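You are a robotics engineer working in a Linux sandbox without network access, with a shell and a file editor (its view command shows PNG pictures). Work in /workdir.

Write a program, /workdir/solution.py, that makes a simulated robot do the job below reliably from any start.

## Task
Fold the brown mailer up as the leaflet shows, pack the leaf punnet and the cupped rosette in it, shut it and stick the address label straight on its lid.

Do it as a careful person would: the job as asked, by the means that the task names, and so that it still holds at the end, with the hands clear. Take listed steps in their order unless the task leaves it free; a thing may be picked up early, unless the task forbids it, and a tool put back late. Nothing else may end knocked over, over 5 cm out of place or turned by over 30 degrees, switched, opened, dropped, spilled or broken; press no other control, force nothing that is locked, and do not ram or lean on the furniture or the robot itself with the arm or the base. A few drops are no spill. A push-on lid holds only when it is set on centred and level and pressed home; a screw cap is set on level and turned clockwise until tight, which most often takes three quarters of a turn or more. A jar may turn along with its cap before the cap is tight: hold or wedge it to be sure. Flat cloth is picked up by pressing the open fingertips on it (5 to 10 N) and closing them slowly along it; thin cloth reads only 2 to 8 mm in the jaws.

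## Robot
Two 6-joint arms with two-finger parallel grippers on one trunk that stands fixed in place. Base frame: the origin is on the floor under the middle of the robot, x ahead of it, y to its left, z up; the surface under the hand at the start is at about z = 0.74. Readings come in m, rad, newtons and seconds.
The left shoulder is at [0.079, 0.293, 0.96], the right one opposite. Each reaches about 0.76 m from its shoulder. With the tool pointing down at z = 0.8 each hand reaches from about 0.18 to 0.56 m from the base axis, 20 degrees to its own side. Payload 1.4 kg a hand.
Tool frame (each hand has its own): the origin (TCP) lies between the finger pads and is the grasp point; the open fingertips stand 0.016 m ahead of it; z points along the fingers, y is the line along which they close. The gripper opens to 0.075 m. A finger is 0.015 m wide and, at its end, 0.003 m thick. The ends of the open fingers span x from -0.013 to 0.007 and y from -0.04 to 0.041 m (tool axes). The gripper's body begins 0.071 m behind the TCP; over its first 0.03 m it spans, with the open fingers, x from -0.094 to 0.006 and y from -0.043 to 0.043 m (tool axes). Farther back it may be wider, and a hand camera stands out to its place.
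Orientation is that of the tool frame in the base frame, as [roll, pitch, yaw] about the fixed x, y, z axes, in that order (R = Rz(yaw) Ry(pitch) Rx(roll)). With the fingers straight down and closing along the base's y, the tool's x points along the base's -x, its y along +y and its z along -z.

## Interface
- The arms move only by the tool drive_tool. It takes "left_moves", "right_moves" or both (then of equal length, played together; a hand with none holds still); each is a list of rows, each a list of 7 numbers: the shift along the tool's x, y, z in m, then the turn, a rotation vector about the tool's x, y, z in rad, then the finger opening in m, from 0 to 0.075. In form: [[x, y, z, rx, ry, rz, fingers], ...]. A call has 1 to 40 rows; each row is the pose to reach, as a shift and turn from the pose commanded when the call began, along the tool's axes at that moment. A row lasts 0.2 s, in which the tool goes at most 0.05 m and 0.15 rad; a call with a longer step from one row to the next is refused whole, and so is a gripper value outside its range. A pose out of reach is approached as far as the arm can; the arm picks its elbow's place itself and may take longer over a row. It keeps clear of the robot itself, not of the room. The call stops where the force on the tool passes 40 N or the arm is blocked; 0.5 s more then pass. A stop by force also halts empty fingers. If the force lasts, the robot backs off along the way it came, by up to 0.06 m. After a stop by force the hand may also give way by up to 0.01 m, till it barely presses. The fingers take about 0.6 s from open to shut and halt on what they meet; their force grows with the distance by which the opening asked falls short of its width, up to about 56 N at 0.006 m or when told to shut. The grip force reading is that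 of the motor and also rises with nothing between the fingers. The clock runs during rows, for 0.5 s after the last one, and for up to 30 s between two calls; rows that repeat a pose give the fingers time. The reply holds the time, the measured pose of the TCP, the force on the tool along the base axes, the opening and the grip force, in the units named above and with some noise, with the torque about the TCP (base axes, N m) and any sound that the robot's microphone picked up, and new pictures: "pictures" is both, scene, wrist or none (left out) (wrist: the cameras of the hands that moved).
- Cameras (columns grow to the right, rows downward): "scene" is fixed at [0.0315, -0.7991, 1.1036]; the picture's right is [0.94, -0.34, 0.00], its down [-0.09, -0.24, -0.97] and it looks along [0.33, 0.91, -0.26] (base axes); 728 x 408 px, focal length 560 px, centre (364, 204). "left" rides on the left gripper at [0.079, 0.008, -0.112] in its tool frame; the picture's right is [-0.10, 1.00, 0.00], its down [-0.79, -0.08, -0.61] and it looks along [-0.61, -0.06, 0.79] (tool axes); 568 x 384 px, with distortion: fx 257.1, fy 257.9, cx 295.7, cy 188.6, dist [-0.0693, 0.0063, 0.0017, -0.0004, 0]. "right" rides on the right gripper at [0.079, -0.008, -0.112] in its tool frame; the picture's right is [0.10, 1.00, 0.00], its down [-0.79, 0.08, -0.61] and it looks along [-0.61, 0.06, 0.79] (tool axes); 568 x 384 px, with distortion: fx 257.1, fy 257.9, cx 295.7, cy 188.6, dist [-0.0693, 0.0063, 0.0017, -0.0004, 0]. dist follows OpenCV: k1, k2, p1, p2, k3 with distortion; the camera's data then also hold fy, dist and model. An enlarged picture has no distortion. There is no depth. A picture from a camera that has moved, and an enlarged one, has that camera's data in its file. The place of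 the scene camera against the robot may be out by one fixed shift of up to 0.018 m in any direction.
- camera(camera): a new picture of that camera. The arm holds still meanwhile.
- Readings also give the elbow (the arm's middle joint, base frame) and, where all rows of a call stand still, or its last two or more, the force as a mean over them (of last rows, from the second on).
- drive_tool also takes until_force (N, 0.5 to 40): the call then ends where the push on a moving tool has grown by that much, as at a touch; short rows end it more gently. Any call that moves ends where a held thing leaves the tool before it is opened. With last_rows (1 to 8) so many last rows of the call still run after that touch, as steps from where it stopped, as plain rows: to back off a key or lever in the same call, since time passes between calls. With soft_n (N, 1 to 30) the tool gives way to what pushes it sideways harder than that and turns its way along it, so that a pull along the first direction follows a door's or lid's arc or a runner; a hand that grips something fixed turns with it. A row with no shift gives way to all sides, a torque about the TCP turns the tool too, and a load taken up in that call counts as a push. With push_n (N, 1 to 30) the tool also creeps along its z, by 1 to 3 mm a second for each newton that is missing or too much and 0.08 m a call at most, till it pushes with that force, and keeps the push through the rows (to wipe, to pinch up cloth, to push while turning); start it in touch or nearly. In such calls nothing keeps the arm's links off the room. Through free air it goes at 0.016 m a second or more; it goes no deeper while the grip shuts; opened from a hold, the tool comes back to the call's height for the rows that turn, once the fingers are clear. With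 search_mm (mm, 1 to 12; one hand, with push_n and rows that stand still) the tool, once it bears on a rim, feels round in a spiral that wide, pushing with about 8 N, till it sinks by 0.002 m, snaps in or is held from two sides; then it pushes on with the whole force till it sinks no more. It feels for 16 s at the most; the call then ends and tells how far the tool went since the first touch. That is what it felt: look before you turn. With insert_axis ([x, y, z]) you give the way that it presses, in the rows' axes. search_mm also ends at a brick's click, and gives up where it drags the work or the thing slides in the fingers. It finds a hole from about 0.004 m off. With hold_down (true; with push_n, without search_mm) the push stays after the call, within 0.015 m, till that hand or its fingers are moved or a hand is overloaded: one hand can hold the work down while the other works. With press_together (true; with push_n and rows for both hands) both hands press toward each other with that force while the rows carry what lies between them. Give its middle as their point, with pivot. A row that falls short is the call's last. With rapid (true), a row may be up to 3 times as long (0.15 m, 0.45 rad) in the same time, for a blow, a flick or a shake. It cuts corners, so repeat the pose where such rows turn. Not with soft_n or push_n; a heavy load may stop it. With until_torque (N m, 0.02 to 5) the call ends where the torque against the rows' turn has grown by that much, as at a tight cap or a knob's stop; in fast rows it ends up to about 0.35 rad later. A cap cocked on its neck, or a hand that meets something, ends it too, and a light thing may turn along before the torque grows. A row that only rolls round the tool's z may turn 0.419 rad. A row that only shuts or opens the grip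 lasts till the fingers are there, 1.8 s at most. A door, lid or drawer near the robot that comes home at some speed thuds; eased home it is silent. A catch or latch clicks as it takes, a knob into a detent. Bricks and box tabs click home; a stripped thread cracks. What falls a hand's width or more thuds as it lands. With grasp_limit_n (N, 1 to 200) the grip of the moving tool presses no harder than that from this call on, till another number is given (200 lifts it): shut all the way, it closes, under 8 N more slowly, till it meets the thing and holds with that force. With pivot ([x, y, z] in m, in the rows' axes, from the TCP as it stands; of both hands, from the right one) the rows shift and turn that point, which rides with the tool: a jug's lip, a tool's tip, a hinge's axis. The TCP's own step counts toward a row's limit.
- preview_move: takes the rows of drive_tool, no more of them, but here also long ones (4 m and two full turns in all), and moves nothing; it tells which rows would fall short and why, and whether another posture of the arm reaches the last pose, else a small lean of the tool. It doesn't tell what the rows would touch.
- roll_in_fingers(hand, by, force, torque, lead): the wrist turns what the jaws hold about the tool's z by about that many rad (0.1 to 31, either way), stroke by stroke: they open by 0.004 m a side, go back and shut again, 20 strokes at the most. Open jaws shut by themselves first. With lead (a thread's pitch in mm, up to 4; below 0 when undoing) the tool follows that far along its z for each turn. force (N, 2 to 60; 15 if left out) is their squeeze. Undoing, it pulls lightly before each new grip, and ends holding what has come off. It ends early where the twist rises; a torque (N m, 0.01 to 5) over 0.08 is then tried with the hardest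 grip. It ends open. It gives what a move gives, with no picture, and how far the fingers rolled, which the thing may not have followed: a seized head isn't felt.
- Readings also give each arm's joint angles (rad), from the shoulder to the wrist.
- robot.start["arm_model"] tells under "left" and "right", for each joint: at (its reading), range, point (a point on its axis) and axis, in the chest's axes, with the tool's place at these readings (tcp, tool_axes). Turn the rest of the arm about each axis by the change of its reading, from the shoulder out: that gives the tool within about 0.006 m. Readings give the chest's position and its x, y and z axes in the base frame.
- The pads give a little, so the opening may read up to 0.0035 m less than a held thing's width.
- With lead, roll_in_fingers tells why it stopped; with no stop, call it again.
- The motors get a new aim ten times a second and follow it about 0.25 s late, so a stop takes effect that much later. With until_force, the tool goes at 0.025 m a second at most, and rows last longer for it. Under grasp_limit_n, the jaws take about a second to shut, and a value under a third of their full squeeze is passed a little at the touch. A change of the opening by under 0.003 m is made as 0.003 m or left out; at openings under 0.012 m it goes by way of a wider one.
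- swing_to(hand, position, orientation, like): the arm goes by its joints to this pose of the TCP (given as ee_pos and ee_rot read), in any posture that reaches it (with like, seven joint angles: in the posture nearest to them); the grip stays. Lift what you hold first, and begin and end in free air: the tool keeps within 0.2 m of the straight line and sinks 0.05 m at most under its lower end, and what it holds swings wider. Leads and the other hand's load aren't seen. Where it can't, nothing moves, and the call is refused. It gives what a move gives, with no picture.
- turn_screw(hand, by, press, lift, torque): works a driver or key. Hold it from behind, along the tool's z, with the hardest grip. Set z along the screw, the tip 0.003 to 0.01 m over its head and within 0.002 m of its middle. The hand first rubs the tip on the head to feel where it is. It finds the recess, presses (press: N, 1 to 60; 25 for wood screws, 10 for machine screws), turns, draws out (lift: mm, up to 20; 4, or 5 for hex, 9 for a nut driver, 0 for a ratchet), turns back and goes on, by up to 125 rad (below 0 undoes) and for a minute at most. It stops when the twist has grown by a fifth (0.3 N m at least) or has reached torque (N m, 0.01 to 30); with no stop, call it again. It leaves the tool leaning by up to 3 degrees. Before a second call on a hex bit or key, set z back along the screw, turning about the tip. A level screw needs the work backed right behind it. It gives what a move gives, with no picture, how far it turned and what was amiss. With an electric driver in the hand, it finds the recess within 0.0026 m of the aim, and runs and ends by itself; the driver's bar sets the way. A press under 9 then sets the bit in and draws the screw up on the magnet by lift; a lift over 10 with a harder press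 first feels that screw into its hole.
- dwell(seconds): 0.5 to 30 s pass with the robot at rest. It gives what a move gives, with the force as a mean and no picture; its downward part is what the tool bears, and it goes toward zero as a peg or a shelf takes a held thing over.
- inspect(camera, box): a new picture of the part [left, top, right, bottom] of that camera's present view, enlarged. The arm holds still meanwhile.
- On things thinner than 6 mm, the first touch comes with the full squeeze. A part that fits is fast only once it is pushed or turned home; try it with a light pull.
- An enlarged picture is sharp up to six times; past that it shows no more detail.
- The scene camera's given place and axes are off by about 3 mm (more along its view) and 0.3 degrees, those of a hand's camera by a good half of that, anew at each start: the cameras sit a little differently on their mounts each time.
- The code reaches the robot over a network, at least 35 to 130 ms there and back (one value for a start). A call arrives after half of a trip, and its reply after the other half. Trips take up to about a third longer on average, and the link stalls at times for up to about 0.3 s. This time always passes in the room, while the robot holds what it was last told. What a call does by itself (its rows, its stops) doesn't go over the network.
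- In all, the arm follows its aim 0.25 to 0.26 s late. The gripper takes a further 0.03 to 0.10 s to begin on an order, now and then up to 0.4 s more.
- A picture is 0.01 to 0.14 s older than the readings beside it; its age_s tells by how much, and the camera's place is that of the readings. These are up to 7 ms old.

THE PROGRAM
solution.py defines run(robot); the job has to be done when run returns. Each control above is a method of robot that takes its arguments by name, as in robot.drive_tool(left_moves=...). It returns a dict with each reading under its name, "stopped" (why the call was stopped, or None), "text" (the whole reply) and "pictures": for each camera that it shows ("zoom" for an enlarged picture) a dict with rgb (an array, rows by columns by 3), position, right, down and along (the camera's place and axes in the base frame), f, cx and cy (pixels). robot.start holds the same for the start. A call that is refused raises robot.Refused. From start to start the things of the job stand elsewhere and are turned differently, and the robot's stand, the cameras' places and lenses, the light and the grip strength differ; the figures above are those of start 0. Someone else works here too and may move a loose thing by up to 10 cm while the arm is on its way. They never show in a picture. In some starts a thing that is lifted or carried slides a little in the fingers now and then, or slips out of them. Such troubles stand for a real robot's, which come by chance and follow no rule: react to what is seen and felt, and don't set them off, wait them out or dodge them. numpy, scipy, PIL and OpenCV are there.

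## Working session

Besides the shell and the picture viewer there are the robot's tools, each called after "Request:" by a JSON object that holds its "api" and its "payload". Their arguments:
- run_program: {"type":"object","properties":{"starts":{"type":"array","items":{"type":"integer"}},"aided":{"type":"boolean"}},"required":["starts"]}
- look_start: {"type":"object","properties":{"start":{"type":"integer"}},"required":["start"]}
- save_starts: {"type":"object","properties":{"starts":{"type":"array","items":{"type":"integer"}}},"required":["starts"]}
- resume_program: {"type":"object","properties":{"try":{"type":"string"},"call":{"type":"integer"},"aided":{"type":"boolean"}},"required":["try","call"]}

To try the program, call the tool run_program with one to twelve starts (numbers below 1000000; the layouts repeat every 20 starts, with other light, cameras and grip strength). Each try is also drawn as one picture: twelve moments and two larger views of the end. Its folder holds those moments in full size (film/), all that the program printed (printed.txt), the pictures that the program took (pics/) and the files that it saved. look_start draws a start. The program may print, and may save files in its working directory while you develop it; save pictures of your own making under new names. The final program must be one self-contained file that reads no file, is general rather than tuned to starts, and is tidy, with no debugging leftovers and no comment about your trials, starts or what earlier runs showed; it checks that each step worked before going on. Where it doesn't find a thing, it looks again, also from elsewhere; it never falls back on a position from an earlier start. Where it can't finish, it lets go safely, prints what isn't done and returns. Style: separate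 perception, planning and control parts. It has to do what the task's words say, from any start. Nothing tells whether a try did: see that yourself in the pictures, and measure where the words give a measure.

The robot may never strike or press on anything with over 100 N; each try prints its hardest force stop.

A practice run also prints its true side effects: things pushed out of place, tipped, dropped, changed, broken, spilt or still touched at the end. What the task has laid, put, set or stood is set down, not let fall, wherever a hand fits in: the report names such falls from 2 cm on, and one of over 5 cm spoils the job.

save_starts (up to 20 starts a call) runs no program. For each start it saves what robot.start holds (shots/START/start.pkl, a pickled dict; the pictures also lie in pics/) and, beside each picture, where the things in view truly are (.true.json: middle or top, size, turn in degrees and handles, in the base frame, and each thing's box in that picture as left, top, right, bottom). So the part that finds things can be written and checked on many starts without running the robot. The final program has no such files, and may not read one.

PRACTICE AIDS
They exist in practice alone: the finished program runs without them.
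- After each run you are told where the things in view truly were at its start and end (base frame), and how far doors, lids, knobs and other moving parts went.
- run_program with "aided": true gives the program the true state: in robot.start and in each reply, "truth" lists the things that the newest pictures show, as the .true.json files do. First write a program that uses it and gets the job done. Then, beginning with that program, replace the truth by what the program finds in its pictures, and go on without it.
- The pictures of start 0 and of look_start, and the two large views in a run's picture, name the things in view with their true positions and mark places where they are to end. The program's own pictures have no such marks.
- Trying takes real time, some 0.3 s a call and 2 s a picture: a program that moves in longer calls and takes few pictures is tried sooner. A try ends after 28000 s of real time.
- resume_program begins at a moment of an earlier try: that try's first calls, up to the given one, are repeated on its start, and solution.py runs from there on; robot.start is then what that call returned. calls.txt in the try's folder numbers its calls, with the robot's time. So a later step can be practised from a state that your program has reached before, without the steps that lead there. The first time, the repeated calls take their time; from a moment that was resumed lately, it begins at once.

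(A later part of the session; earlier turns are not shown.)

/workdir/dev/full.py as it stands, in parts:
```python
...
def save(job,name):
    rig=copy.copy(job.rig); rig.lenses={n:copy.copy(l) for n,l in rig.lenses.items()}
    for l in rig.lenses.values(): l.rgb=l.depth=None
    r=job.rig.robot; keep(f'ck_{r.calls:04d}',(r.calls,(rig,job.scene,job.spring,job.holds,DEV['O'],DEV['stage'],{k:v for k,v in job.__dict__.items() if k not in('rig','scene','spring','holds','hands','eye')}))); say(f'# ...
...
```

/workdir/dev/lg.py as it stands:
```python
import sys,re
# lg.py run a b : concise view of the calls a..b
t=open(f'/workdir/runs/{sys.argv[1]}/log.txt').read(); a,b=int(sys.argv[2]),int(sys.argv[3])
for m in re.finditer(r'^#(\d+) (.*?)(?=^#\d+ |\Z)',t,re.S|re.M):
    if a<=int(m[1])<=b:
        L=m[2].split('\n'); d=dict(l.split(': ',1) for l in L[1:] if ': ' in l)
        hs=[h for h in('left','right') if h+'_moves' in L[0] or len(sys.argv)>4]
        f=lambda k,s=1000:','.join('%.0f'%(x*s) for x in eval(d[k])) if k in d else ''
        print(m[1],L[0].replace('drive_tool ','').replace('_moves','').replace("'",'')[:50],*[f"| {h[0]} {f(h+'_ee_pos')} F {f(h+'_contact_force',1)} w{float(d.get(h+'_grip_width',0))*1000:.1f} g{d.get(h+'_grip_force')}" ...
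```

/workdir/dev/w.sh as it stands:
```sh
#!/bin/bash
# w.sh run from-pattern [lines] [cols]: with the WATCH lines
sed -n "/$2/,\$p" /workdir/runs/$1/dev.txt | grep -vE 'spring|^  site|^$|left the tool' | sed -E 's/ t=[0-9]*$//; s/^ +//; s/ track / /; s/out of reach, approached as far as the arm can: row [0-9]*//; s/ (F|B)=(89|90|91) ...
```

```bash
cd /workdir/dev; ./w.sh 114_start27 'bend_flap' 24 200; echo; ./w.sh 114_start34 'bend_flap' 70 150
```

```text
#809 bend_flap 
#814 l2 s=0.56 L=60 lw=92 rw=91 (425 -83 0 -90.7) | -0.5 0.3 -0.4 0.0°  
#814 left stroke on lid cost 0.2 
#820 -23,172,-9 / -22,173,-9 lag -0,0,-0 w0 B?91 L=60 lw=92 rw=91 (425 -83 0 -90.7)
#822 -23,170,-4 / -20,173,-1 lag -2,4,3 w0 B?91 L=60 lw=92 rw=91 (425 -83 0 -90.7)
#826 left stroke on lid cost 16.3 {'stretch': 4}
#828 -37,110,-8 / -20,173,-2 lag -11,1,-14 w0 L=36 lw=92 rw=90 (377 -110 0 -63.7)
#831 -39,96,3 / -20,173,-2 lag -13,-3,-17 w0 L=36 lw=92 rw=90 (373 -112 0 -62.1)
#833 -4,70,-35 / -20,173,-2 lag -8,5,-16 w69 F?90 L=35 lw=92 rw=90 (341 -125 -0 -45.6)
#835 -7,74,-42 / -20,173,-2 lag -11,8,-8 w69 F?90 L=35 lw=92 rw=90 (340 -125 -0 -45.6)
!! 836 FORCE at 112 N 
TROUBLE a move was stopped: FORCE at 112 N 
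#850 r5 s=0.11 L=36 lw=92 rw=90 (317 -142 -0 -33.3) | 67.2 147.3 -0.1 -58.8° T-66 L-5 the mailer is not where it was expected
#859 r5 s=0.13 L=36 lw=92 rw=90 (315 -142 -0 -34.7) | -0.8 133.6 0.1 -89.7° T+6 L+111 the mailer is not where it was expected
#859 end real 3911

#673 bend_flap 
#678 l2 s=0.67 L=60 lw=92 rw=92 (360 -16 0 -96.6) | 1.2 0.6 -0.3 0.2°  
#678 left stroke on lid cost 0.0 
#688 -21,173,-10 / -22,173,-9 lag 0,-1,1 w0 F?90 L=60 lw=92 rw=92 (360 -16 0 -96.6)
#690 -22,172,-5 / -20,173,-1 lag -2,2,4 w0 F?90 L=61 lw=92 rw=92 (360 -16 0 -96.6)
#695 left stroke on lid cost 9.6 
#697 -15,168,-6 / -20,173,-2 lag 4,3,-1 w0 F?90 L=78 lw=92 rw=92 (360 -16 0 -96.6)
#700 -14,175,-5 / -20,173,-2 lag 6,-3,2 w0 F?90 L=88 lw=92 rw=92 (360 -16 0 -96.6)
#702 -14,174,-6 / -20,173,-2 lag 2,10,2 w69 F?91 L=88 lw=92 rw=92 (373 -14 0 -97.1)
#704 -13,174,-5 / -20,173,-2 lag 3,10,1 w69 F?91 L=88 T=3 lw=92 rw=92 (373 -14 0 -97.1)
#706 -12,177,-3 / -20,173,-2 lag 4,6,1 w66 F?91 L=87 T=33 lw=92 rw=92 (373 -14 1 -97.1)
#708 -19,175,-28 / -20,173,-26 lag -2,6,-1 w72 F?91 L=54 T=12 lw=92 rw=92 (373 -14 -0 -97.2)
#711 l2 s=0.62 B?91 L=54 T=12 lw=92 rw=92 (373 -14 -0 -97.2) | -1.5 0.1 -0.5 0.4°  
#711 tuck_flap 
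#712 right stroke on back cost 0.4 
#721 -22,100,-12 / -20,101,-12 lag -0,-0,-0 w0 F?91 L=54 T?110 lw=92 rw=92 (373 -14 -0 -97.2)
#723 -21,100,-7 / -20,101,-4 lag -0,1,0 w0 F?91 L=54 T?110 lw=92 rw=92 (372 -14 0 -96.5)
#723 left stroke on tuck cost 4.9 
#733 -28,263,5 / -20,265,-2 lag -2,-2,-3 w0 F?91 L=52 T=12 lw=92 rw=92 (371 -16 -0 -95.0)
#735 -32,267,7 / -20,265,-2 lag -5,-6,-2 w0 F?91 L=60 T=25 lw=92 rw=92 (372 -16 -0 -94.4)
#738 -31,274,-1 / -20,265,-2 lag 1,25,-2 w0 F?91 L=30 T=114 lw=92 rw=92 (349 -18 2 -93.2) tilt u0 v3
#740 -30,273,1 / -20,265,-2 lag -0,10,-0 w0 F?90 L=31 T=114 lw=92 rw=92 (349 -17 3 -93.3) tilt u-0 v3
#742 -30,272,2 / -20,265,-2 lag -3,0,-1 w0 F?91 L=34 T=117 lw=92 rw=92 (355 -16 4 -92.6) tilt u-0 v4
#744 -29,272,1 / -20,265,-2 lag -3,-1,-3 w0 F?90 L=35 T=132 lw=92 rw=92 (355 -16 4 -92.6) tilt u-0 v5
#747 right stroke on lid cost 3.6 
#752 27,183,-3 / 32,182,-1 lag -0,7,10 w0 F?88 B?88 L=60 T=119 lw=92 rw=92 (369 -17 0 -96.2)
#756 31,178,-3 / 32,182,-2 lag 0,-2,11 w0 F?90 L=82 T=97 lw=92 rw=92 (367 -16 0 -103.1)
#759 31,178,-3 / 32,182,-2 lag 0,-2,11 w0 F?90 L=82 T=97 lw=92 rw=92 (367 -16 0 -103.1)
#761 28,183,-32 / 32,182,-40 lag -4,-4,2 w0 F?90 L=81 T=97 lw=92 rw=92 (366 -14 0 -103.5)
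#764 r2 s=0.58 L=81 T=97 lw=92 rw=92 (366 -14 0 -103.5) | -0.9 1.3 0.3 0.1° L+4 T-7  
#764 right stroke on lid cost 0.1 
#769 34,184,-1 / 32,182,-2 lag 2,-3,9 w0 F?92 L=82 T=97 lw=92 rw=92 (366 -14 0 -103.5)
#772 34,184,-1 / 32,182,-2 lag 2,-3,9 w0 F?92 L=82 T=97 lw=92 rw=92 (366 -14 0 -103.5)
#774 32,185,-27 / 32,182,-40 lag -0,-1,-3 w0 F?92 L=81 T=97 lw=92 rw=92 (366 -14 0 -103.5)
#777 r2 s=0.59 L=81 T=97 lw=92 rw=92 (366 -14 0 -103.5) | 0.4 1.3 0.3 0.2° T-8 
#777 right stroke on lid cost 0.1 
#782 34,184,-1 / 32,182,-2 lag 1,-4,9 w0 F?90 L=82 T=97 lw=92 rw=92 (366 -14 0 -103.5)
#785 33,184,-1 / 32,182,-2 lag 1,-4,9 w0 F?90 L=82 T=97 lw=92 rw=92 (366 -14 0 -103.5)
#787 31,185,-27 / 32,182,-40 lag -2,-1,-3 w0 F?90 L=81 T=97 lw=92 rw=92 (366 -14 0 -103.5)
#790 r2 s=0.55 L=81 T=97 lw=92 rw=92 (366 -14 0 -103.5) | -1.7 0.8 -0.1 0.3° T-8 
#790 right stroke on lid cost 0.1 
#795 32,184,-1 / 32,182,-2 lag 2,-3,9 w0 F?90 L=82 T=97 lw=92 rw=92 (366 -14 0 -103.5)
#798 32,184,-1 / 32,182,-2 lag 2,-3,9 w0 F?90 L=82 T=97 lw=92 rw=92 (366 -14 0 -103.5)
#800 29,186,-26 / 32,182,-40 lag -2,-1,-4 w0 F?90 L=81 T=97 lw=92 rw=92 (366 -14 0 -103.5)
#803 r2 s=0.56 L=81 T=97 lw=92 rw=92 (366 -14 0 -103.5) | -1.1 0.5 0.2 0.4° T-8 
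#803 right stroke on lid cost 0.1 
#808 36,182,-1 / 32,182,-2 lag 4,-1,10 w0 F?90 L=82 T=97 lw=92 rw=92 (366 -14 0 -103.5)
#811 35,182,-1 / 32,182,-2 lag 4,-1,9 w0 F?90 L=82 T=97 lw=92 rw=92 (366 -14 0 -103.5)
#813 31,183,-29 / 32,182,-40 lag -0,3,-1 w0 F?90 L=81 T=97 lw=92 rw=92 (366 -14 0 -103.5)
#816 r2 s=0.51 L=81 T=97 lw=92 rw=92 (366 -14 0 -103.5) | 0.4 3.4 0.2 -1.2° T-6  
#816 right stroke on lid cost 0.1 
#821 34,185,-1 / 32,182,-2 lag 2,-4,10 w0 F?91 L=82 T=97 lw=92 rw=92 (366 -14 0 -103.5)
#824 34,185,-1 / 32,182,-2 lag 2,-4,10 w0 F?91 L=82 T=97 lw=92 rw=92 (366 -14 0 -103.5)
#826 28,185,-28 / 32,182,-40 lag -4,-1,-2 w0 F?91 L=81 T=97 lw=92 rw=92 (366 -14 0 -103.5)
#829 r2 s=0.56 L=81 T=97 lw=92 rw=92 (366 -14 0 -103.5) | 0.4 1.6 0.4 0.1° L+4 T-7  
#829 right stroke on lid cost 0.1 
#834 34,185,-1 / 32,182,-2 lag 1,-5,9 w0 F?91 L=82 T=97 lw=92 rw=92 (366 -14 0 -103.5)
#837 33,185,-1 / 32,182,-2 lag 1,-5,9 w0 F?91 L=82 T=97 lw=92 rw=92 (366 -14 0 -103.6)
#839 30,186,-29 / 32,182,-40 lag -2,-1,-1 w0 F?91 L=81 T=97 lw=92 rw=92 (366 -14 0 -103.6)
#842 r2 s=0.59 L=81 T=97 lw=92 rw=92 (366 -14 0 -103.5) | 0.4 1.8 0.4 0.1° T-7 
#842 right stroke on lid cost 0.1 
#847 33,185,-1 / 32,182,-2 lag 0,-4,9 w0 F?90 L=82 T=97 lw=92 rw=92 (366 -14 0 -103.6)
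#850 33,185,-1 / 32,182,-2 lag 0,-4,9 w0 F?90 L=82 T=97 lw=92 rw=92 (366 -14 0 -103.6)
#852 31,187,-29 / 32,182,-40 lag -2,-2,-1 w0 F?90 L=81 T=97 lw=92 rw=92 (366 -14 0 -103.6)
#855 r2 s=0.55 L=81 T=97 lw=92 rw=92 (366 -14 0 -103.6) | -1.7 0.9 -0.0 0.3° T-7 
#855 end real 3295
```

```bash
cd /workdir/dev; python3 lg.py 114_start27 818 837 b | cut -c1-210; ls ../runs/114_start27 ../runs/114_start27/film | head -40
```

```text
818 {left: 5} | l 420,-40,850 F 0,0,1 w0.0 g45.7 | r 386,-127,859 F 2,0,5 w2.4 g59.8
819 {left: 2} | l 423,-41,851 F -1,2,1 w0.0 g46.2 | r 386,-127,859 F 0,-1,6 w2.4 g60.3
820 inspect {camera: left, box: 4} | l  F  w0.0 gNone | r  F  w0.0 gNone
821 {left: 3} | l 422,-40,844 F 1,1,4 w0.0 g45.9 | r 386,-127,858 F -0,-1,5 w2.4 g60.2
822 inspect {camera: left, box: 4} | l  F  w0.0 gNone | r  F  w0.0 gNone
823 {right: 5} | l 422,-41,844 F 1,2,5 w0.0 g45.9 | r 386,-127,860 F 2,0,1 w2.4 g59.8
824 {right: 4, grasp_limit_n: 200} | l 421,-41,842 F 0,1,4 w0.0 g46.0 | r 386,-128,860 F 0,0,0 w27.2 g0.0
825 {right: 8} | l 429,-45,844 F 1,-0,4 w0.0 g46.3 | r 384,-130,905 F -0,0,-3 w27.5 g0.2
826 {right: 33} | l 423,-42,837 F 1,0,2 w0.0 g45.9 | r 346,-375,1034 F -2,1,-2 w27.2 g0.2
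827 {left: 15} | l 410,-29,816 F -3,2,1 w0.0 g46.6 | r 346,-376,1035 F -2,1,-2 w27.2 g0.0
828 inspect {camera: left, box: 4} | l  F  w0.0 gNone | r  F  w0.0 gNone
829 {left: 16} | l 410,-29,801 F -2,2,1 w0.0 g46.4 | r 346,-376,1035 F -2,1,-3 w27.2 g0.0
830 dwell {seconds: 4} | l 408,-29,800 F -4,2,-0 w0.0 g46.2 | r 346,-376,1035 F -2,1,-1 w27.2 g0.1
831 inspect {camera: left, box: 4} | l  F  w0.0 gNone | r  F  w0.0 gNone
832 {left: 14} | l 383,-30,811 F 4,-2,-1 w69.4 g0.1 | r 346,-376,1036 F -1,-0,-2 w27.2 g0.0
833 inspect {camera: left, box: 4} | l  F  w0.0 gNone | r  F  w0.0 gNone
834 {left: 4} | l 380,-24,810 F 4,1,20 w69.4 g0.0 | r 346,-377,1036 F -2,0,-1 w27.2 g0.1
835 inspect {camera: left, box: 4} | l  F  w0.0 gNone | r  F  w0.0 gNone
836 {left: 10} | l 345,4,767 F 0,0,-1 w66.0 g0.0 | r 346,-376,1036 F 1,0,0 w27.2 g0.1 stopped in row 10 (left hand): the force on the tool passed its limit at 112 N (the readin
837 {left: 5} | l 350,-2,776 F 0,-1,-1 w66.0 g0.0 | r 347,-376,1036 F -0,0,1 w27.2 g0.1
../runs/114_start27:
calls.txt
ck_0069.pkz
ck_0130.pkz
ck_0176.pkz
ck_0213.pkz
ck_0216.pkz
ck_0253.pkz
ck_0268.pkz
ck_0293.pkz
ck_0358.pkz
ck_0418.pkz
ck_0468.pkz
ck_0509.pkz
ck_0528.pkz
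ck_0599.pkz
ck_0627.pkz
ck_0646.pkz
ck_0689.pkz
ck_0728.pkz
ck_0766.pkz
ck_0809.pkz
ck_0859.pkz
dev.txt
film
film.png
lk_0051.pkz
lk_0053.pkz
lk_0055.pkz
lk_0057.pkz
lk_0059.pkz
lk_0061.pkz
lk_0063.pkz
lk_0065.pkz
lk_0067.pkz
lk_0069.pkz
lk_0648.pkz
lk_0655.pkz
lk_0689.pkz
lk_0692.pkz
```

```bash
cd /workdir/dev; for s in 23 33 35 37 39; do echo == $s; ./w.sh 114_start$s 'bend_flap' 32 130 | grep -v 'stroke on' | head -24; done
```

```text
== 23
#631 bend_flap 
#636 l2 s=0.62 L=59 lw=88 rt=80 ri=99 rw=94 (388 -39 0 -101.9) | 1.1 0.3 -0.0 -0.0°  
#646 -22,172,-10 / -22,173,-9 lag -1,1,0 w0 B?91 L=59 lw=88 rt=80 ri=99 rw=94 (388 -39 0 -101.8)
#648 -22,171,-2 / -20,173,-1 lag -2,2,1 w0 L=60 lw=88 rt=80 ri=99 rw=94 (388 -39 0 -101.8)
#654 -14,167,-5 / -20,173,-2 lag 5,3,1 w0 L=75 lw=89 rw=94 (386 -37 0 -101.5)
#657 -13,173,-4 / -20,173,-2 lag 5,-4,1 w0 L=88 lw=89 rw=94 (385 -36 0 -101.8)
#659 -12,173,-5 / -20,173,-2 lag 1,10,0 w69 L=88 lw=89 rw=93 (400 -36 0 -103.6)
#661 -12,174,-3 / -20,173,-2 lag 1,10,-1 w69 L=88 T=4 lw=89 rw=93 (400 -36 0 -103.6)
#663 -12,177,-0 / -20,173,-2 lag 1,5,-1 w66 L=87 T=34 lw=89 rw=93 (400 -36 2 -103.6) tilt u0 v-2
#665 -18,174,-27 / -20,173,-26 lag -3,6,-3 w72 L=54 T=13 lw=88 rw=93 (400 -36 0 -103.6)
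#668 l2 s=0.58 B?91 L=54 T=13 lw=88 rt=80 rw=93 (400 -36 -0 -103.6) | -0.6 0.1 -0.3 0.4°  
#668 tuck_flap 
#679 -21,100,-12 / -20,101,-12 lag 0,-0,-0 w0 F?90 L=54 T?110 lw=88 rt=80 ri=99 rw=93 (400 -36 -0 -103.6)
#681 -21,103,-7 / -20,101,-4 lag -2,1,2 w0 F?90 L=54 T?110 lw=88 rt=80 ri=99 rw=93 (399 -35 0 -102.5)
#691 -23,263,-1 / -20,265,-2 lag -2,-1,-1 w0 F?90 L=54 T=13 lw=88 rt=80 rw=93 (399 -35 0 -102.4)
#693 -24,262,-1 / -20,265,-2 lag -6,-3,-2 w0 L=64 T=24 lw=88 rw=93 (398 -34 0 -103.7)
#697 -24,266,-3 / -20,265,-2 lag -1,23,-1 w0 L=34 T=107 lw=88 rw=93 (381 -33 0 -103.0)
#699 -23,265,-2 / -20,265,-2 lag 5,18,7 w0 L=39 T=116 lw=88 rw=93 (373 -34 9 -100.3) tilt u-0 v10
#701 -24,266,-0 / -20,265,-2 lag -1,1,1 w0 L=41 T=116 lw=88 rw=93 (378 -32 7 -103.0) tilt u-0 v8
#703 -24,266,-0 / -20,265,-2 lag -3,-1,-2 w0 L=44 T=128 lw=88 rw=93 (381 -32 7 -103.7) tilt u-0 v9
#711 33,183,-4 / 32,182,-1 lag -0,3,8 w0 F=88 B?89 L=61 T=119 lw=88 rt=80 ri=99 rw=93 (396 -34 0 -106.6)
#715 37,178,-6 / 32,182,-2 lag 0,-1,3 w0 L=92 T=88 lw=89 rt=80 ri=99 rw=93 (397 -33 0 -111.6)
#718 37,178,-6 / 32,182,-2 lag 0,-1,3 w0 L=92 T=88 lw=89 rt=80 ri=99 rw=93 (397 -33 0 -111.6)
#720 36,178,-43 / 32,182,-40 lag -1,-2,1 w0 L=92 T=88 lw?89 rt=80 ri=99 rw=93 (397 -33 0 -111.6)
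== 33
#686 bend_flap 
#691 l2 s=0.61 L=60 lw=94 rt=82 rw=93 (377 -15 0 -97.3) | 0.7 0.3 0.1 -0.1°  
#701 -21,172,-11 / -22,173,-9 lag 1,-0,1 w0 B?91 L=60 lw=94 rt=82 rw=93 (376 -15 0 -97.3)
#703 -21,173,-5 / -20,173,-1 lag -1,1,5 w0 B?91 L=61 lw=94 rt=82 rw=93 (376 -15 0 -97.3)
#709 -13,168,-5 / -20,173,-2 lag 7,2,-0 w0 L=76 lw=94 rw=93 (374 -14 0 -97.1)
#712 -12,174,-6 / -20,173,-2 lag 5,-6,2 w0 L=88 lw=94 rw=93 (373 -12 0 -96.7)
#714 -12,173,-7 / -20,173,-2 lag 3,7,2 w69 L=88 lw=94 rw=93 (386 -11 0 -98.4)
#716 -11,174,-4 / -20,173,-2 lag 3,7,-1 w69 L=88 T=3 lw=94 rw=93 (386 -11 0 -98.4)
#718 -9,179,-1 / -20,173,-2 lag 5,2,-1 w66 L=87 T=35 lw=94 rw=93 (386 -11 0 -98.4)
#720 -17,177,-27 / -20,173,-26 lag -1,1,-0 w72 L=54 T=13 lw=94 rw=93 (386 -11 0 -98.5)
#723 l2 s=0.58 B?91 L=54 T=13 lw=94 rt=82 rw=93 (386 -11 0 -98.5) | -0.5 0.7 -0.1 -0.0°  
#723 tuck_flap 
#732 -21,100,-13 / -20,101,-12 lag 0,-0,-0 w0 F?91 L=54 T?110 lw=94 rt=82 rw=93 (386 -12 0 -98.5)
#734 -21,100,-7 / -20,101,-4 lag -1,0,-0 w0 L=54 T?110 lw=94 rw=93 (384 -11 0 -97.9)
#742 -21,262,-4 / -20,265,-2 lag 0,-1,0 w0 F?91 L=54 T=13 lw=94 rw=93 (384 -11 0 -97.8)
#744 -26,263,-2 / -20,265,-2 lag -4,-3,-1 w0 L=63 T=26 lw=94 rw=93 (384 -11 0 -97.8)
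#747 -25,265,-3 / -20,265,-2 lag -0,22,-3 w0 L=38 T=104 lw=94 rw=93 (369 -11 1 -96.7)
#749 -24,263,-2 / -20,265,-2 lag -0,10,2 w0 L=36 T=112 lw=94 rw=93 (364 -10 2 -97.8) tilt u-0 v2
#751 -24,263,-2 / -20,265,-2 lag -3,1,-1 w0 L=38 T=118 lw=94 rw=93 (370 -9 2 -96.7) tilt u-0 v2
#753 -24,264,-2 / -20,265,-2 lag -4,-1,-2 w0 L=38 T=133 lw=94 rw=93 (372 -9 1 -96.5) tilt u-0 v2
#761 31,184,-3 / 32,182,-1 lag -1,2,5 w0 F=88 B?89 L=63 T=118 lw=94 rt=82 rw=93 (385 -11 0 -100.7)
#765 36,179,-3 / 32,182,-2 lag 4,-2,-1 w0 L=92 T=88 lw=93 rt=82 rw=93 (385 -13 0 -105.4)
#768 37,179,-3 / 32,182,-2 lag 4,-2,-1 w0 L=92 T=88 lw=93 rt=82 rw=93 (385 -12 0 -105.4)
#770 34,178,-38 / 32,182,-40 lag 1,-1,-4 w0 L=92 T=88 lw?94 rt=82 rw=93 (385 -12 0 -105.4)
== 35
#646 bend_flap 
#651 l2 s=0.61 L=60 lw=91 rw=94 (374 -48 0 -104.0) | 0.8 1.0 -0.0 -0.3°  
#661 -22,172,-10 / -22,173,-9 lag -0,0,0 w0 B?91 L=60 lw=91 rw=94 (374 -48 -0 -103.9)
#663 -21,171,-4 / -20,173,-1 lag -2,3,3 w0 B?91 L=60 lw=91 rw=94 (374 -48 0 -103.9)
#669 -14,167,-6 / -20,173,-2 lag 5,3,1 w0 L=76 lw=91 rw=94 (373 -48 0 -103.9)
#672 -15,172,-5 / -20,173,-2 lag 3,-3,2 w0 L=88 lw=91 rw=94 (372 -47 0 -103.9)
#674 -15,174,-5 / -20,173,-2 lag 0,10,1 w70 L=88 lw=91 rw=94 (387 -47 0 -104.4)
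#676 -15,173,-5 / -20,173,-2 lag -0,11,1 w70 L=88 T=3 lw=91 rw=94 (387 -47 -0 -104.4)
#678 -17,174,-4 / -20,173,-2 lag -2,9,1 w67 L=87 T=34 lw=91 rw=94 (387 -48 1 -104.4)
#680 -19,174,-28 / -20,173,-26 lag -3,7,-1 w73 L=54 T=12 lw=91 rw=94 (387 -47 0 -104.4)
#683 l2 s=0.57 B?91 L=54 T=12 lw=91 rw=94 (387 -48 0 -104.4) | -0.1 0.5 -0.0 -0.1°  
#683 tuck_flap 
#692 -20,101,-13 / -20,101,-12 lag -0,-0,0 w0 F?90 L=54 T?110 lw=91 rw=94 (387 -47 -0 -104.4)
#694 -20,103,-6 / -20,101,-4 lag -0,1,2 w0 F?91 L=54 T?110 lw=91 rw=94 (387 -47 -0 -104.4)
#703 -21,263,-5 / -20,265,-2 lag -0,0,1 w0 F?91 L=54 T=12 lw=91 rw=94 (387 -47 0 -104.4)
#705 -23,262,-5 / -20,265,-2 lag 1,-1,3 w0 L=63 T=25 lw=91 rw=94 (387 -49 0 -103.4)
#708 -23,263,-5 / -20,265,-2 lag 3,22,1 w0 L=39 T=102 lw=91 rw=94 (371 -47 2 -102.6) tilt u0 v2
#710 -22,262,-3 / -20,265,-2 lag 2,12,6 w0 L=39 T=111 lw=91 rw=94 (362 -45 6 -103.7) tilt u-0 v7
#712 -24,262,-3 / -20,265,-2 lag -0,2,2 w0 L=42 T=117 lw=91 rw=94 (366 -44 7 -102.8) tilt u0 v9
#714 -24,261,-2 / -20,265,-2 lag 0,2,3 w0 L=43 T=132 lw=91 rw=94 (369 -45 8 -101.6) tilt u0 v9
#721 29,184,-4 / 32,182,-1 lag -1,2,8 w0 B?89 L=61 T=119 lw=91 rw=94 (388 -50 0 -106.2)
#725 33,179,-7 / 32,182,-2 lag 1,-0,2 w0 L=92 T=88 lw=90 rw=94 (388 -50 -0 -110.4)
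#728 32,179,-8 / 32,182,-2 lag -0,-1,3 w0 L=92 T=88 lw=90 rw=94 (388 -49 -0 -110.4)
#730 31,177,-43 / 32,182,-40 lag -1,-0,-0 w0 L=92 T=88 lw?92 rw=94 (388 -49 0 -110.3)
== 37
#670 bend_flap 
#675 l2 s=0.63 L=57 lw=92 rw=91 (385 -44 0 -97.3) | 0.9 0.4 -0.2 0.2°   
#684 -22,172,-10 / -22,173,-9 lag -0,1,0 w0 B?91 L=58 lw=92 rw=91 (385 -44 -0 -97.3)
#686 -22,171,-3 / -20,173,-1 lag -2,3,2 w0 B?91 L=58 lw=92 rw=91 (385 -44 -0 -97.3)
#692 -14,167,-6 / -20,173,-2 lag 5,4,0 w0 L=76 lw=92 rw=91 (384 -43 -0 -97.3)
#695 -12,174,-5 / -20,173,-2 lag 5,-4,2 w0 L=88 lw=92 rw=91 (383 -41 0 -97.3)
#697 -12,175,-5 / -20,173,-2 lag 1,12,1 w69 L=88 lw=92 rw=91 (400 -41 0 -99.7)
#699 -11,175,-4 / -20,173,-2 lag 1,12,-0 w69 L=88 T=4 lw=92 rw=91 (400 -41 0 -99.7)
#701 -11,178,-1 / -20,173,-2 lag 1,8,-1 w66 L=87 T=35 lw=92 rw=91 (400 -40 1 -99.7)
#703 -18,176,-24 / -20,173,-26 lag -3,5,-3 w72 L=54 T=13 lw=92 rw=91 (399 -40 0 -99.6)
#706 l2 s=0.61 B?91 L=54 T=13 lw=92 rw=91 (399 -39 0 -99.6) | -0.8 -0.1 -0.6 0.2°  
#706 tuck_flap 
#715 -21,100,-12 / -20,101,-12 lag 0,0,0 w0 F?91 L=54 T?110 lw=92 rw=91 (399 -39 0 -99.6)
#717 -19,99,-7 / -20,101,-4 lag 1,2,-1 w0 L=54 T?110 lw=92 rw=91 (398 -39 0 -99.1)
#727 -23,262,-1 / -20,265,-2 lag -1,0,-2 w0 F?90 L=54 T=13 lw=92 rw=91 (397 -39 0 -98.6)
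#729 -25,263,-1 / -20,265,-2 lag -3,-3,-1 w0 L=63 T=26 lw=92 rw=91 (397 -39 0 -98.6)
#732 -24,266,-4 / -20,265,-2 lag -1,25,0 w0 L=37 T=116 lw=92 rw=91 (369 -35 5 -99.1) tilt u0 v5
#734 -23,265,-3 / -20,265,-2 lag -4,13,3 w0 L=36 T=119 lw=92 rw=91 (369 -33 5 -100.2) tilt u0 v5
#736 -23,264,-3 / -20,265,-2 lag -5,2,-0 w0 L=38 T=125 lw=92 rw=91 (374 -32 4 -99.6) tilt u0 v5
#738 -23,264,-2 / -20,265,-2 lag -5,0,-2 w0 L=39 T=139 lw=92 rw=91 (377 -33 3 -99.0) tilt u-0 v4
#745 36,181,-3 / 32,182,-1 lag 0,4,8 w0 B?89 L=59 T=121 lw=92 rw=91 (398 -35 0 -103.1)
#749 39,175,-5 / 32,182,-2 lag 2,2,2 w0 L=92 T=88 lw=92 rw=91 (401 -37 0 -107.9)
#752 39,176,-5 / 32,182,-2 lag 2,1,2 w0 L=92 T=88 lw=92 rw=91 (400 -37 0 -107.9)
#754 38,173,-41 / 32,182,-40 lag 1,2,-0 w0 L=91 T=88 lw?92 rw=91 (400 -36 0 -107.9)
== 39
#763 bend_flap 
#768 l2 s=0.64 L=60 lw=91 rw=94 (368 -63 0 -94.8) | -0.1 0.5 0.3 0.1°   
#778 -24,172,-10 / -22,173,-9 lag -1,-1,0 w0 B?91 L=60 lw=91 rw=94 (368 -63 0 -94.6)
#780 -24,170,-3 / -20,173,-1 lag -3,3,2 w0 B?91 L=60 lw=91 rw=94 (368 -63 0 -94.3)
#786 -16,167,-5 / -20,173,-2 lag 3,2,1 w0 L=74 lw=91 rw=94 (366 -61 0 -94.3)
#789 -16,175,-4 / -20,173,-2 lag 3,-6,1 w0 L=88 lw=91 rw=94 (366 -61 0 -94.3)
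#791 -15,175,-5 / -20,173,-2 lag -0,8,1 w69 L=88 lw=91 rw=94 (379 -60 0 -98.2)
#793 -15,176,-3 / -20,173,-2 lag -0,7,-1 w69 L=88 T=4 lw=91 rw=94 (379 -60 0 -98.2)
#795 -14,179,-1 / -20,173,-2 lag 0,2,-1 w66 L=87 T=31 lw=91 rw=94 (379 -60 2 -98.2) tilt u0 v-2
#797 -20,177,-27 / -20,173,-26 lag -2,2,-0 w73 B?91 L=54 T=11 lw=91 rw=94 (379 -60 0 -98.2)
#800 l2 s=0.58 B?91 L=54 T=11 lw=91 rw=94 (379 -60 0 -98.2) | -2.0 0.8 -0.2 0.0°   
#800 tuck_flap 
#809 -21,98,-12 / -20,101,-12 lag 1,-2,-2 w0 F?90 L=54 T?110 lw=91 rw=94 (379 -60 0 -98.1)
#811 -22,100,-5 / -20,101,-4 lag 0,-1,-0 w0 L=54 T?110 lw=91 rw=94 (379 -60 0 -98.1)
#821 -22,264,-4 / -20,265,-2 lag 0,0,1 w0 F?91 L=54 T=11 lw=91 rw=94 (379 -60 0 -98.1)
#823 -26,260,-3 / -20,265,-2 lag -0,0,3 w0 L=64 T=20 lw=91 rw=94 (379 -62 0 -97.0)
#828 -25,263,-3 / -20,265,-2 lag 1,39,13 w0 L=38 T=131 lw=91 rw=94 (334 -57 14 -100.1) tilt u1 v16
#830 -25,263,-2 / -20,265,-2 lag 1,16,10 w0 L=42 T=119 lw=91 rw=94 (339 -58 14 -98.7) tilt u0 v16
#832 -25,263,-2 / -20,265,-2 lag -1,5,7 w0 L=44 T=124 lw=91 rw=94 (344 -57 14 -98.2) tilt u-0 v17
#834 -25,263,-0 / -20,265,-2 lag -1,3,6 w0 L=44 T=136 lw=91 rw=94 (348 -58 14 -97.8) tilt u-0 v16
#842 30,184,-4 / 32,182,-1 lag 0,1,7 w0 B?90 L=61 T=119 lw=91 rw=94 (381 -61 0 -100.6)
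#846 32,180,-7 / 32,182,-2 lag 0,0,2 w0 L=92 T=88 lw=91 rw=94 (383 -61 0 -104.6)
#849 32,181,-7 / 32,182,-2 lag -0,-0,2 w0 L=92 T=88 lw=91 rw=94 (383 -61 0 -104.6)
#851 31,179,-43 / 32,182,-40 lag -1,0,1 w0 L=91 T=88 lw?91 rw=94 (383 -61 0 -104.6)
```

```bash
cd /workdir/dev; ls ../runs/114_start34/film; sed -n 1,60p ../src/b_box.py; cat ../src/h_goods.py; ./w.sh 114_start34 'put_in' 50 150 | grep -v '^#[0-9]* -\?[0-9]*,' | head -30
```

```text
00_0s.png
01_44s.png
02_118s.png
03_179s.png
04_275s.png
05_406s.png
06_671s.png
07_920s.png
08_1141s.png
09_1333s.png
10_1659s.png
11_1938s.png


# ======================================================================
# The mailer: panels on creases. Its frame has u to the right, v toward the lid and w up.
# ======================================================================

BACKING = 0.03
RIDGE, WALL_WIDTH = 0.08, 0.0098


class Panel:
    """A panel of the blank: its outline when flat, and the crease on which it folds up (given in mm)."""

    def __init__(self, parent, crease, outward, outline):
        self.parent = parent
        self.outward = np.array([*outward, 0.0])
        self.axis = np.cross(self.outward, Z)
        self.crease = self.outward * crease * MM
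        self.outline = np.c_[np.array(outline) * MM, np.zeros(len(outline))]
        self.slab, self.thick_slab = Slab(self.outline, CARD), Slab(self.outline, CARD + BACKING)

    def fold(self, angle):
        R = from_rotvec(self.axis * angle)
        return pose(R, self.crease - R @ self.crease)


def mirrored(half):
    return [*half, *((-u, v) for u, v in half[::-1])]


PANELS = {
    "base": Panel(None, 0, (0, 1), mirrored([(83.3, -49), (83.3, 49)])),
    "front": Panel("base", 49, (0, -1), mirrored([(80, -49), (80, -112.9), (11.5, -112.9), (8, -104)])),
    "back": Panel("base", 49, (0, 1), mirrored([(80, 49), (80, 112.9), (72.3, 112.9), (72.3, 111.6)])),
    "lid": Panel("back", 111.6, (0, 1), mirrored([(72.2, 111.6), (72.2, 206.4)])),
    "tuck": Panel("lid", 206.4, (0, 1), mirrored([(67.6, 206.4), (67.6, 245), (66.2, 251), (61.4, 258.6),
                                                  (54, 263.7), (48, 265)]))}
SIDE = {"left": -1, "right": 1}
for side_name, side_sign in SIDE.items():
    for part, holder, place, corners in (
            ("outer", "base", 83.3, [(83.3, -50.6), (147.6, -50.6), (147.6, 50.6), (83.3, 50.6)]),
            ("top", side_name + " outer", 146.3, [(146.3, -46.5), (153.1, -46.5), (153.1, 46.5), (146.3, 46.5)]),
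            ("inner", side_name + " top", 153.1, [(153.1, -46.5), (214.6, -43.7), (214.6, 43.7), (153.1, 46.5)]),
            ("front ear", "front", 80, [(80, -53.3), (80, -110.2), (100.3, -109.3), (125.1, -94.6), (125.1, -56.9),
                                        (121.3, -53.3)]),
            ("back ear", "back", 80, [(80, 53.3), (121.3, 53.3), (125.1, 56.9), (125.1, 94.6), (100.3, 109.3),
                                      (80, 110.2)]),
            ("wing", "lid", 72.2, [(72.2, 116.4), (81, 117.1), (90.6, 120.7), (106, 131.8), (126.3, 155.8),
                                   (126.3, 182.1), (72.2, 201.4)])):
        PANELS[f"{side_name} {part}"] = Panel(holder, place, (side_sign, 0), [(side_sign * u, v) for u, v in corners])
CREASES = list(PANELS)[1:]


def family(name):
    """A panel and all that hang on it."""
    return [name, *(member for child, panel in PANELS.items() if panel.parent == name for member in family(child))]


def side_parts(side):
    return family(side + " outer")


# ======================================================================
# Planning: the goods
# ======================================================================

class Good:
    """A thing to pack. It stands on the origin of its frame, and the jaws take it across its y axis (mm, N, degrees).

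    It is set down with a slight tilt, which keeps the thick part of the outer finger off the side wall.
    """

    def __init__(self, size, symmetry, squeeze, place, tilt, grip, lean):
        self.size, self.squeeze = np.array(size) * MM, squeeze
        low_edge = self.size[1] / 2 * abs(np.sin(tilt * DEG))
        self.place = pose(rot_y(tilt * DEG) @ rot_z(np.pi / 2), [place * MM, 0, CARD / 2 + low_edge])
        self.grip = tip_pose(rot_y(-lean * DEG) @ DOWN, np.array(grip) * MM)
        self.turns = pose(rot_z(np.arange(symmetry) * 2 * np.pi / symmetry), np.zeros(3))


POISES = tip_pose(rot_y(np.array([5, -5, -15, -25]) * DEG) @ DOWN, 0.05 * Z)
GOODS = {"rosette": Good((48, 48, 23), 24, 3, -36, 12, (0, 0, 8), 34),
         "punnet": Good((85, 52, 17), 2, 4, 27, -10, (-2, 0, 5), 30)}


def choose_poise(good, place, judge):
    """The good's frame, turned as suits the hand, and a pose just above it that is as upright as the arm allows."""
    frames = place @ good.turns
    cost = np.array([judge.cost(frames @ poise, OPEN, {}) + 3 * k for k, poise in enumerate(POISES)]) + judge.cost(frames @ good.grip, OPEN, {})
    k, turn = np.unravel_index(cost.argmin(), cost.shape)
    return frames[turn], frames[turn] @ POISES[k]


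def set_in(mailer, good, packed=()):
    """The way of a good down into the box, to the right of those at the `packed` poses, and back out of the flap's way."""
    u = max([good.place[0, 3], *(min(T[0, 3] + 0.06, 0.04) for T in packed)])
    T = shift((u - good.place[0, 3]) * X) @ good.place @ good.grip
    return [Key(mailer, "base", apply(T, TIP) / MM + (0, v, w), opening=good.size[1] / MM, ways=T[:3, :3])
            for v, w in ((-45, 90), (0, 78), (0, 8), (7, 5), (7, -1))]

#512 put_in rosette
#514 look rosette 0.03 r=0.53 (399 459 -152) err 0.6 1.5 -160.5°
#517 l2 s=0.57 B?89 (369 -17 0 -98.3) | -0.4 0.7 -0.7 0.3°  
#520 look rosette 0.01 r=0.40 (400 458 -169) err 1.3 1.0 -178.4°
#548 l2 s=0.57 (370 -17 0 -98.3) | 0.6 0.5 -0.5 0.3°  
#550 look rosette 0.03 r=0.49 (378 18 74) err -0.2 0.3 7.7°
#550 put_in punnet
#552 look punnet 0.03 r=0.32 (414 360 8) err 0.9 1.5 -0.6°
#555 l2 s=0.56 (369 -17 0 -97.7) | -0.5 0.3 -0.5 0.3°  
#559 look punnet 0.01 r=0.35 (412 360 8) err -0.3 1.7 -0.5°
#586 l2 s=0.56 (372 -17 0 -97.8) | 0.1 0.9 -0.2 0.2°  
#589 look punnet 0.03 r=0.38 (370 -47 -8) err -1.5 -0.2 0.4°
#592 l2 s=0.56 (372 -18 0 -97.8) | -0.2 0.6 0.1 0.3°  
#592 set_wing right
#594 left stroke on lid cost 9.3 
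#609 r2 s=0.54 (370 -18 1 -97.7) | 0.6 0.3 -0.6 0.2°  
#609 right stroke on right wing cost 1.9 
#632 r2 s=0.55 rw=92 (370 -17 0 -97.8) | 0.0 1.0 0.0 0.1°  
#632 set_wing left
#636 right stroke on lid cost 6.8 
#651 l2 s=0.58 L=-4 rw=92 (364 -15 0 -98.3) | -1.9 -0.1 -0.7 0.3°  
#651 left stroke on left wing cost 1.9 
#673 l2 s=0.56 L=-4 lw=92 rw=92 (362 -16 0 -97.2) | 0.8 0.1 -0.1 -0.0°  
#673 bend_flap 
#678 l2 s=0.67 L=60 lw=92 rw=92 (360 -16 0 -96.6) | 1.2 0.6 -0.3 0.2°  
#678 left stroke on lid cost 0.0 
#695 left stroke on lid cost 9.6 
```

```bash
cd /workdir/dev; python3 - <<'E'
from PIL import Image
im=Image.open('../runs/114_start34/film.png'); print(im.size)
w,h=im.size
im.crop((0,int(h*0.55),w,h)).save('/tmp/a.png')
E
grep -n "" ../runs/114_start34/printed.txt | tail -5 | cut -c1-300; ls ../runs/114_start34 | tr '\n' ' ' | cut -c1-1500
```

```text
(1280, 1000)
1:FAILED in shutting the lid Trouble('shutting the lid did not work')
calls.txt ck_0069.pkz ck_0129.pkz ck_0180.pkz ck_0216.pkz ck_0219.pkz ck_0269.pkz ck_0284.pkz ck_0301.pkz ck_0373.pkz ck_0411.pkz ck_0432.pkz ck_0495.pkz ck_0512.pkz ck_0550.pkz ck_0592.pkz ck_0632.pkz ck_0673.pkz ck_0711.pkz ck_0855.pkz dev.txt film film.png lk_0055.pkz lk_0057.pkz lk_0059.pkz lk_0061.pkz lk_0063.pkz lk_0065.pkz lk_0067.pkz lk_0069.pkz lk_0514.pkz lk_0520.pkz lk_0550.pkz lk_0552.pkz lk_0559.pkz lk_0589.pkz log.txt pics printed.txt solution.py tr_0087.pkz tr_0094.pkz tr_0129.pkz tr_0147.pkz tr_0180.pkz tr_0216.pkz tr_0233.pkz tr_0248.pkz tr_0269.pkz tr_0284.pkz tr_0301.pkz tr_0312.pkz tr_0373.pkz tr_0391.pkz tr_0411.pkz tr_0432.pkz tr_0444.pkz tr_0495.pkz tr_0504.pkz tr_0517.pkz tr_0548.pkz tr_0555.pkz tr_0586.pkz tr_0592.pkz tr_0609.pkz tr_0632.pkz tr_0651.pkz tr_0673.pkz tr_0678.pkz tr_0711.pkz tr_0764.pkz tr_0777.pkz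 tr_0790.pkz tr_0803.pkz tr_0816.pkz tr_0829.pkz tr_0842.pkz tr_0855.pkz 
```

View /tmp/a.png

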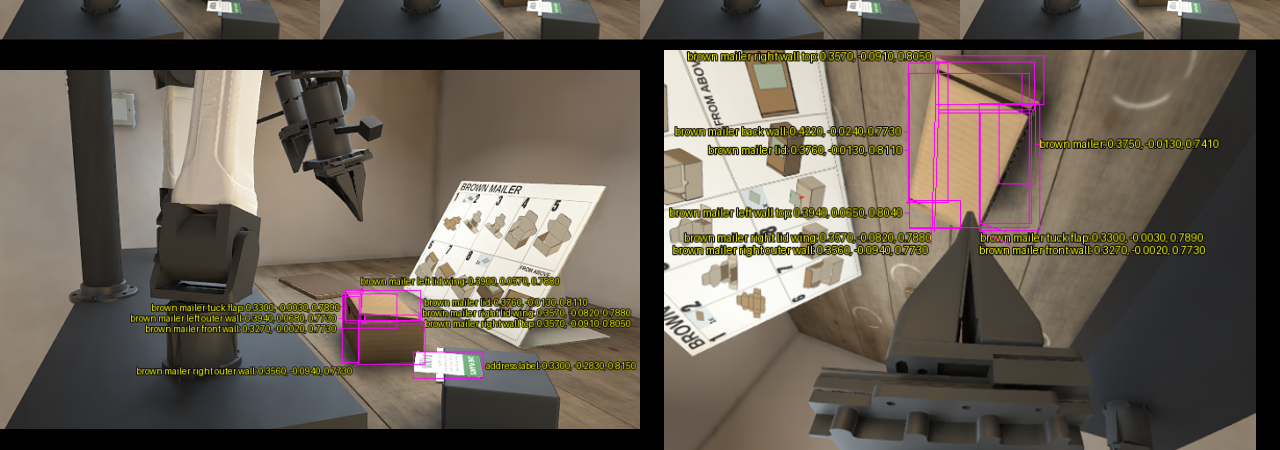

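```bash
cd /workdir/runs; for s in 34 23 33 35 37 39; do echo == $s; grep -oE "leaf punnet[^;]*;?" 114_start$s/log.txt | tail -2 | cut -c1-200; done; tail -c 1800 114_start34/log.txt
```

```text
== 34
== 23
== 33
== 35
== 37
== 39
0, 0.5]
left_moment: [0.02, 0.0, -0.02]
left_grip_width: 0.0
left_grip_force: 42.0
left_joint angles: [-0.316, -0.002, 0.0, 1.567, 1.314, 1.353, -0.749]
left_elbow: [0.0792, 0.306, 1.2239]
right_ee_pos: [0.3396, -0.027, 0.8604]
right_ee_rot: [-3.129, 0.052, -2.101]
right_contact_force: [0.0, -1.0, -1.2]
right_moment: [0.0, -0.06, 0.02]
right_grip_width: 0.0
right_grip_force: 38.3
right_joint angles: [0.799, 0.641, 0.0, 1.447, 1.0, 1.571, -0.241]
right_elbow: [0.1842, -0.1721, 1.172]
right joints allow a turn about the tool's z of: [2.269, -1.745]
chest position: [0.0, 0.0001, 0.9601]
chest axes: [[1.0, 0.0, 0.0], [0.0, 1.0, 0.0], [0.0, 0.0, 1.0]]
stops so far: 1, the hardest at 40 N
#852 inspect {'camera': 'right', 'box': 4}
5.60 times; it has an f, cx and cy of its own
#853 drive_tool {'right_moves': 9}
time: 1937.8
left_ee_pos: [0.3435, 0.3852, 1.0427]
left_ee_rot: [3.117, 0.34, 2.674]
left_contact_force: [0.3, 1.2, 0.5]
left_moment: [-0.02, 0.0, -0.01]
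left_grip_width: 0.0
left_grip_force: 42.0
left_joint angles: [-0.314, -0.002, 0.0, 1.567, 1.314, 1.353, -0.749]
left_elbow: [0.0792, 0.306, 1.2239]
right_ee_pos: [0.3143, -0.037, 0.974]
right_ee_rot: [-2.836, 0.099, -1.595]
right_contact_force: [2.5, 2.8, 0.7]
right_moment: [0.06, 0.04, -0.03]
right_grip_width: 0.0
right_grip_force: 38.2
right_joint angles: [0.958, 0.255, 0.0, 1.587, 1.049, 1.77, -0.597]
right_elbow: [0.1101, -0.2289, 1.2148]
right joints allow a turn about the tool's z of: [2.793, -1.396]
chest position: [0.0, 0.0001, 0.9601]
chest axes: [[1.0, 0.0, 0.0], [0.0, 1.0, 0.0], [0.0, 0.0, 1.0]]
stops so far: 1, the hardest at 40 N
#854 inspect {'camera': 'right', 'box': 4}
1.89 times; it has an f, cx and cy of its own
#855 inspect {'camera': 'scene', 'box': 4}
4.23 times; it has an f, cx and cy of its own
```

```bash
cd /workdir/dev; cat vw.py | head -30; python3 vw.py 114_start34:592:0 114_start34:673:0 114_start34:678:0:1 114_start34:711:0:1
```

```text
from lib import *
import sys
# vw.py run:call:index ... -> /tmp/a.png
ims=[]
for a in sys.argv[1:]:
    run,call,*idx=a.split(':'); pics=fetch(f'../runs/{run}/tr_{int(call):04d}.pkz')[0]
    ims+=[cv2.resize(pics[int(k)].rgb[...,::-1],(426,288),interpolation=cv2.INTER_AREA) for k in idx]
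ims+=[ims[0]*0]*(-len(ims)%3); cv2.imwrite('/tmp/a.png',np.vstack([np.hstack(ims[k:k+3]) for k in range(0,len(ims),3)]))
```

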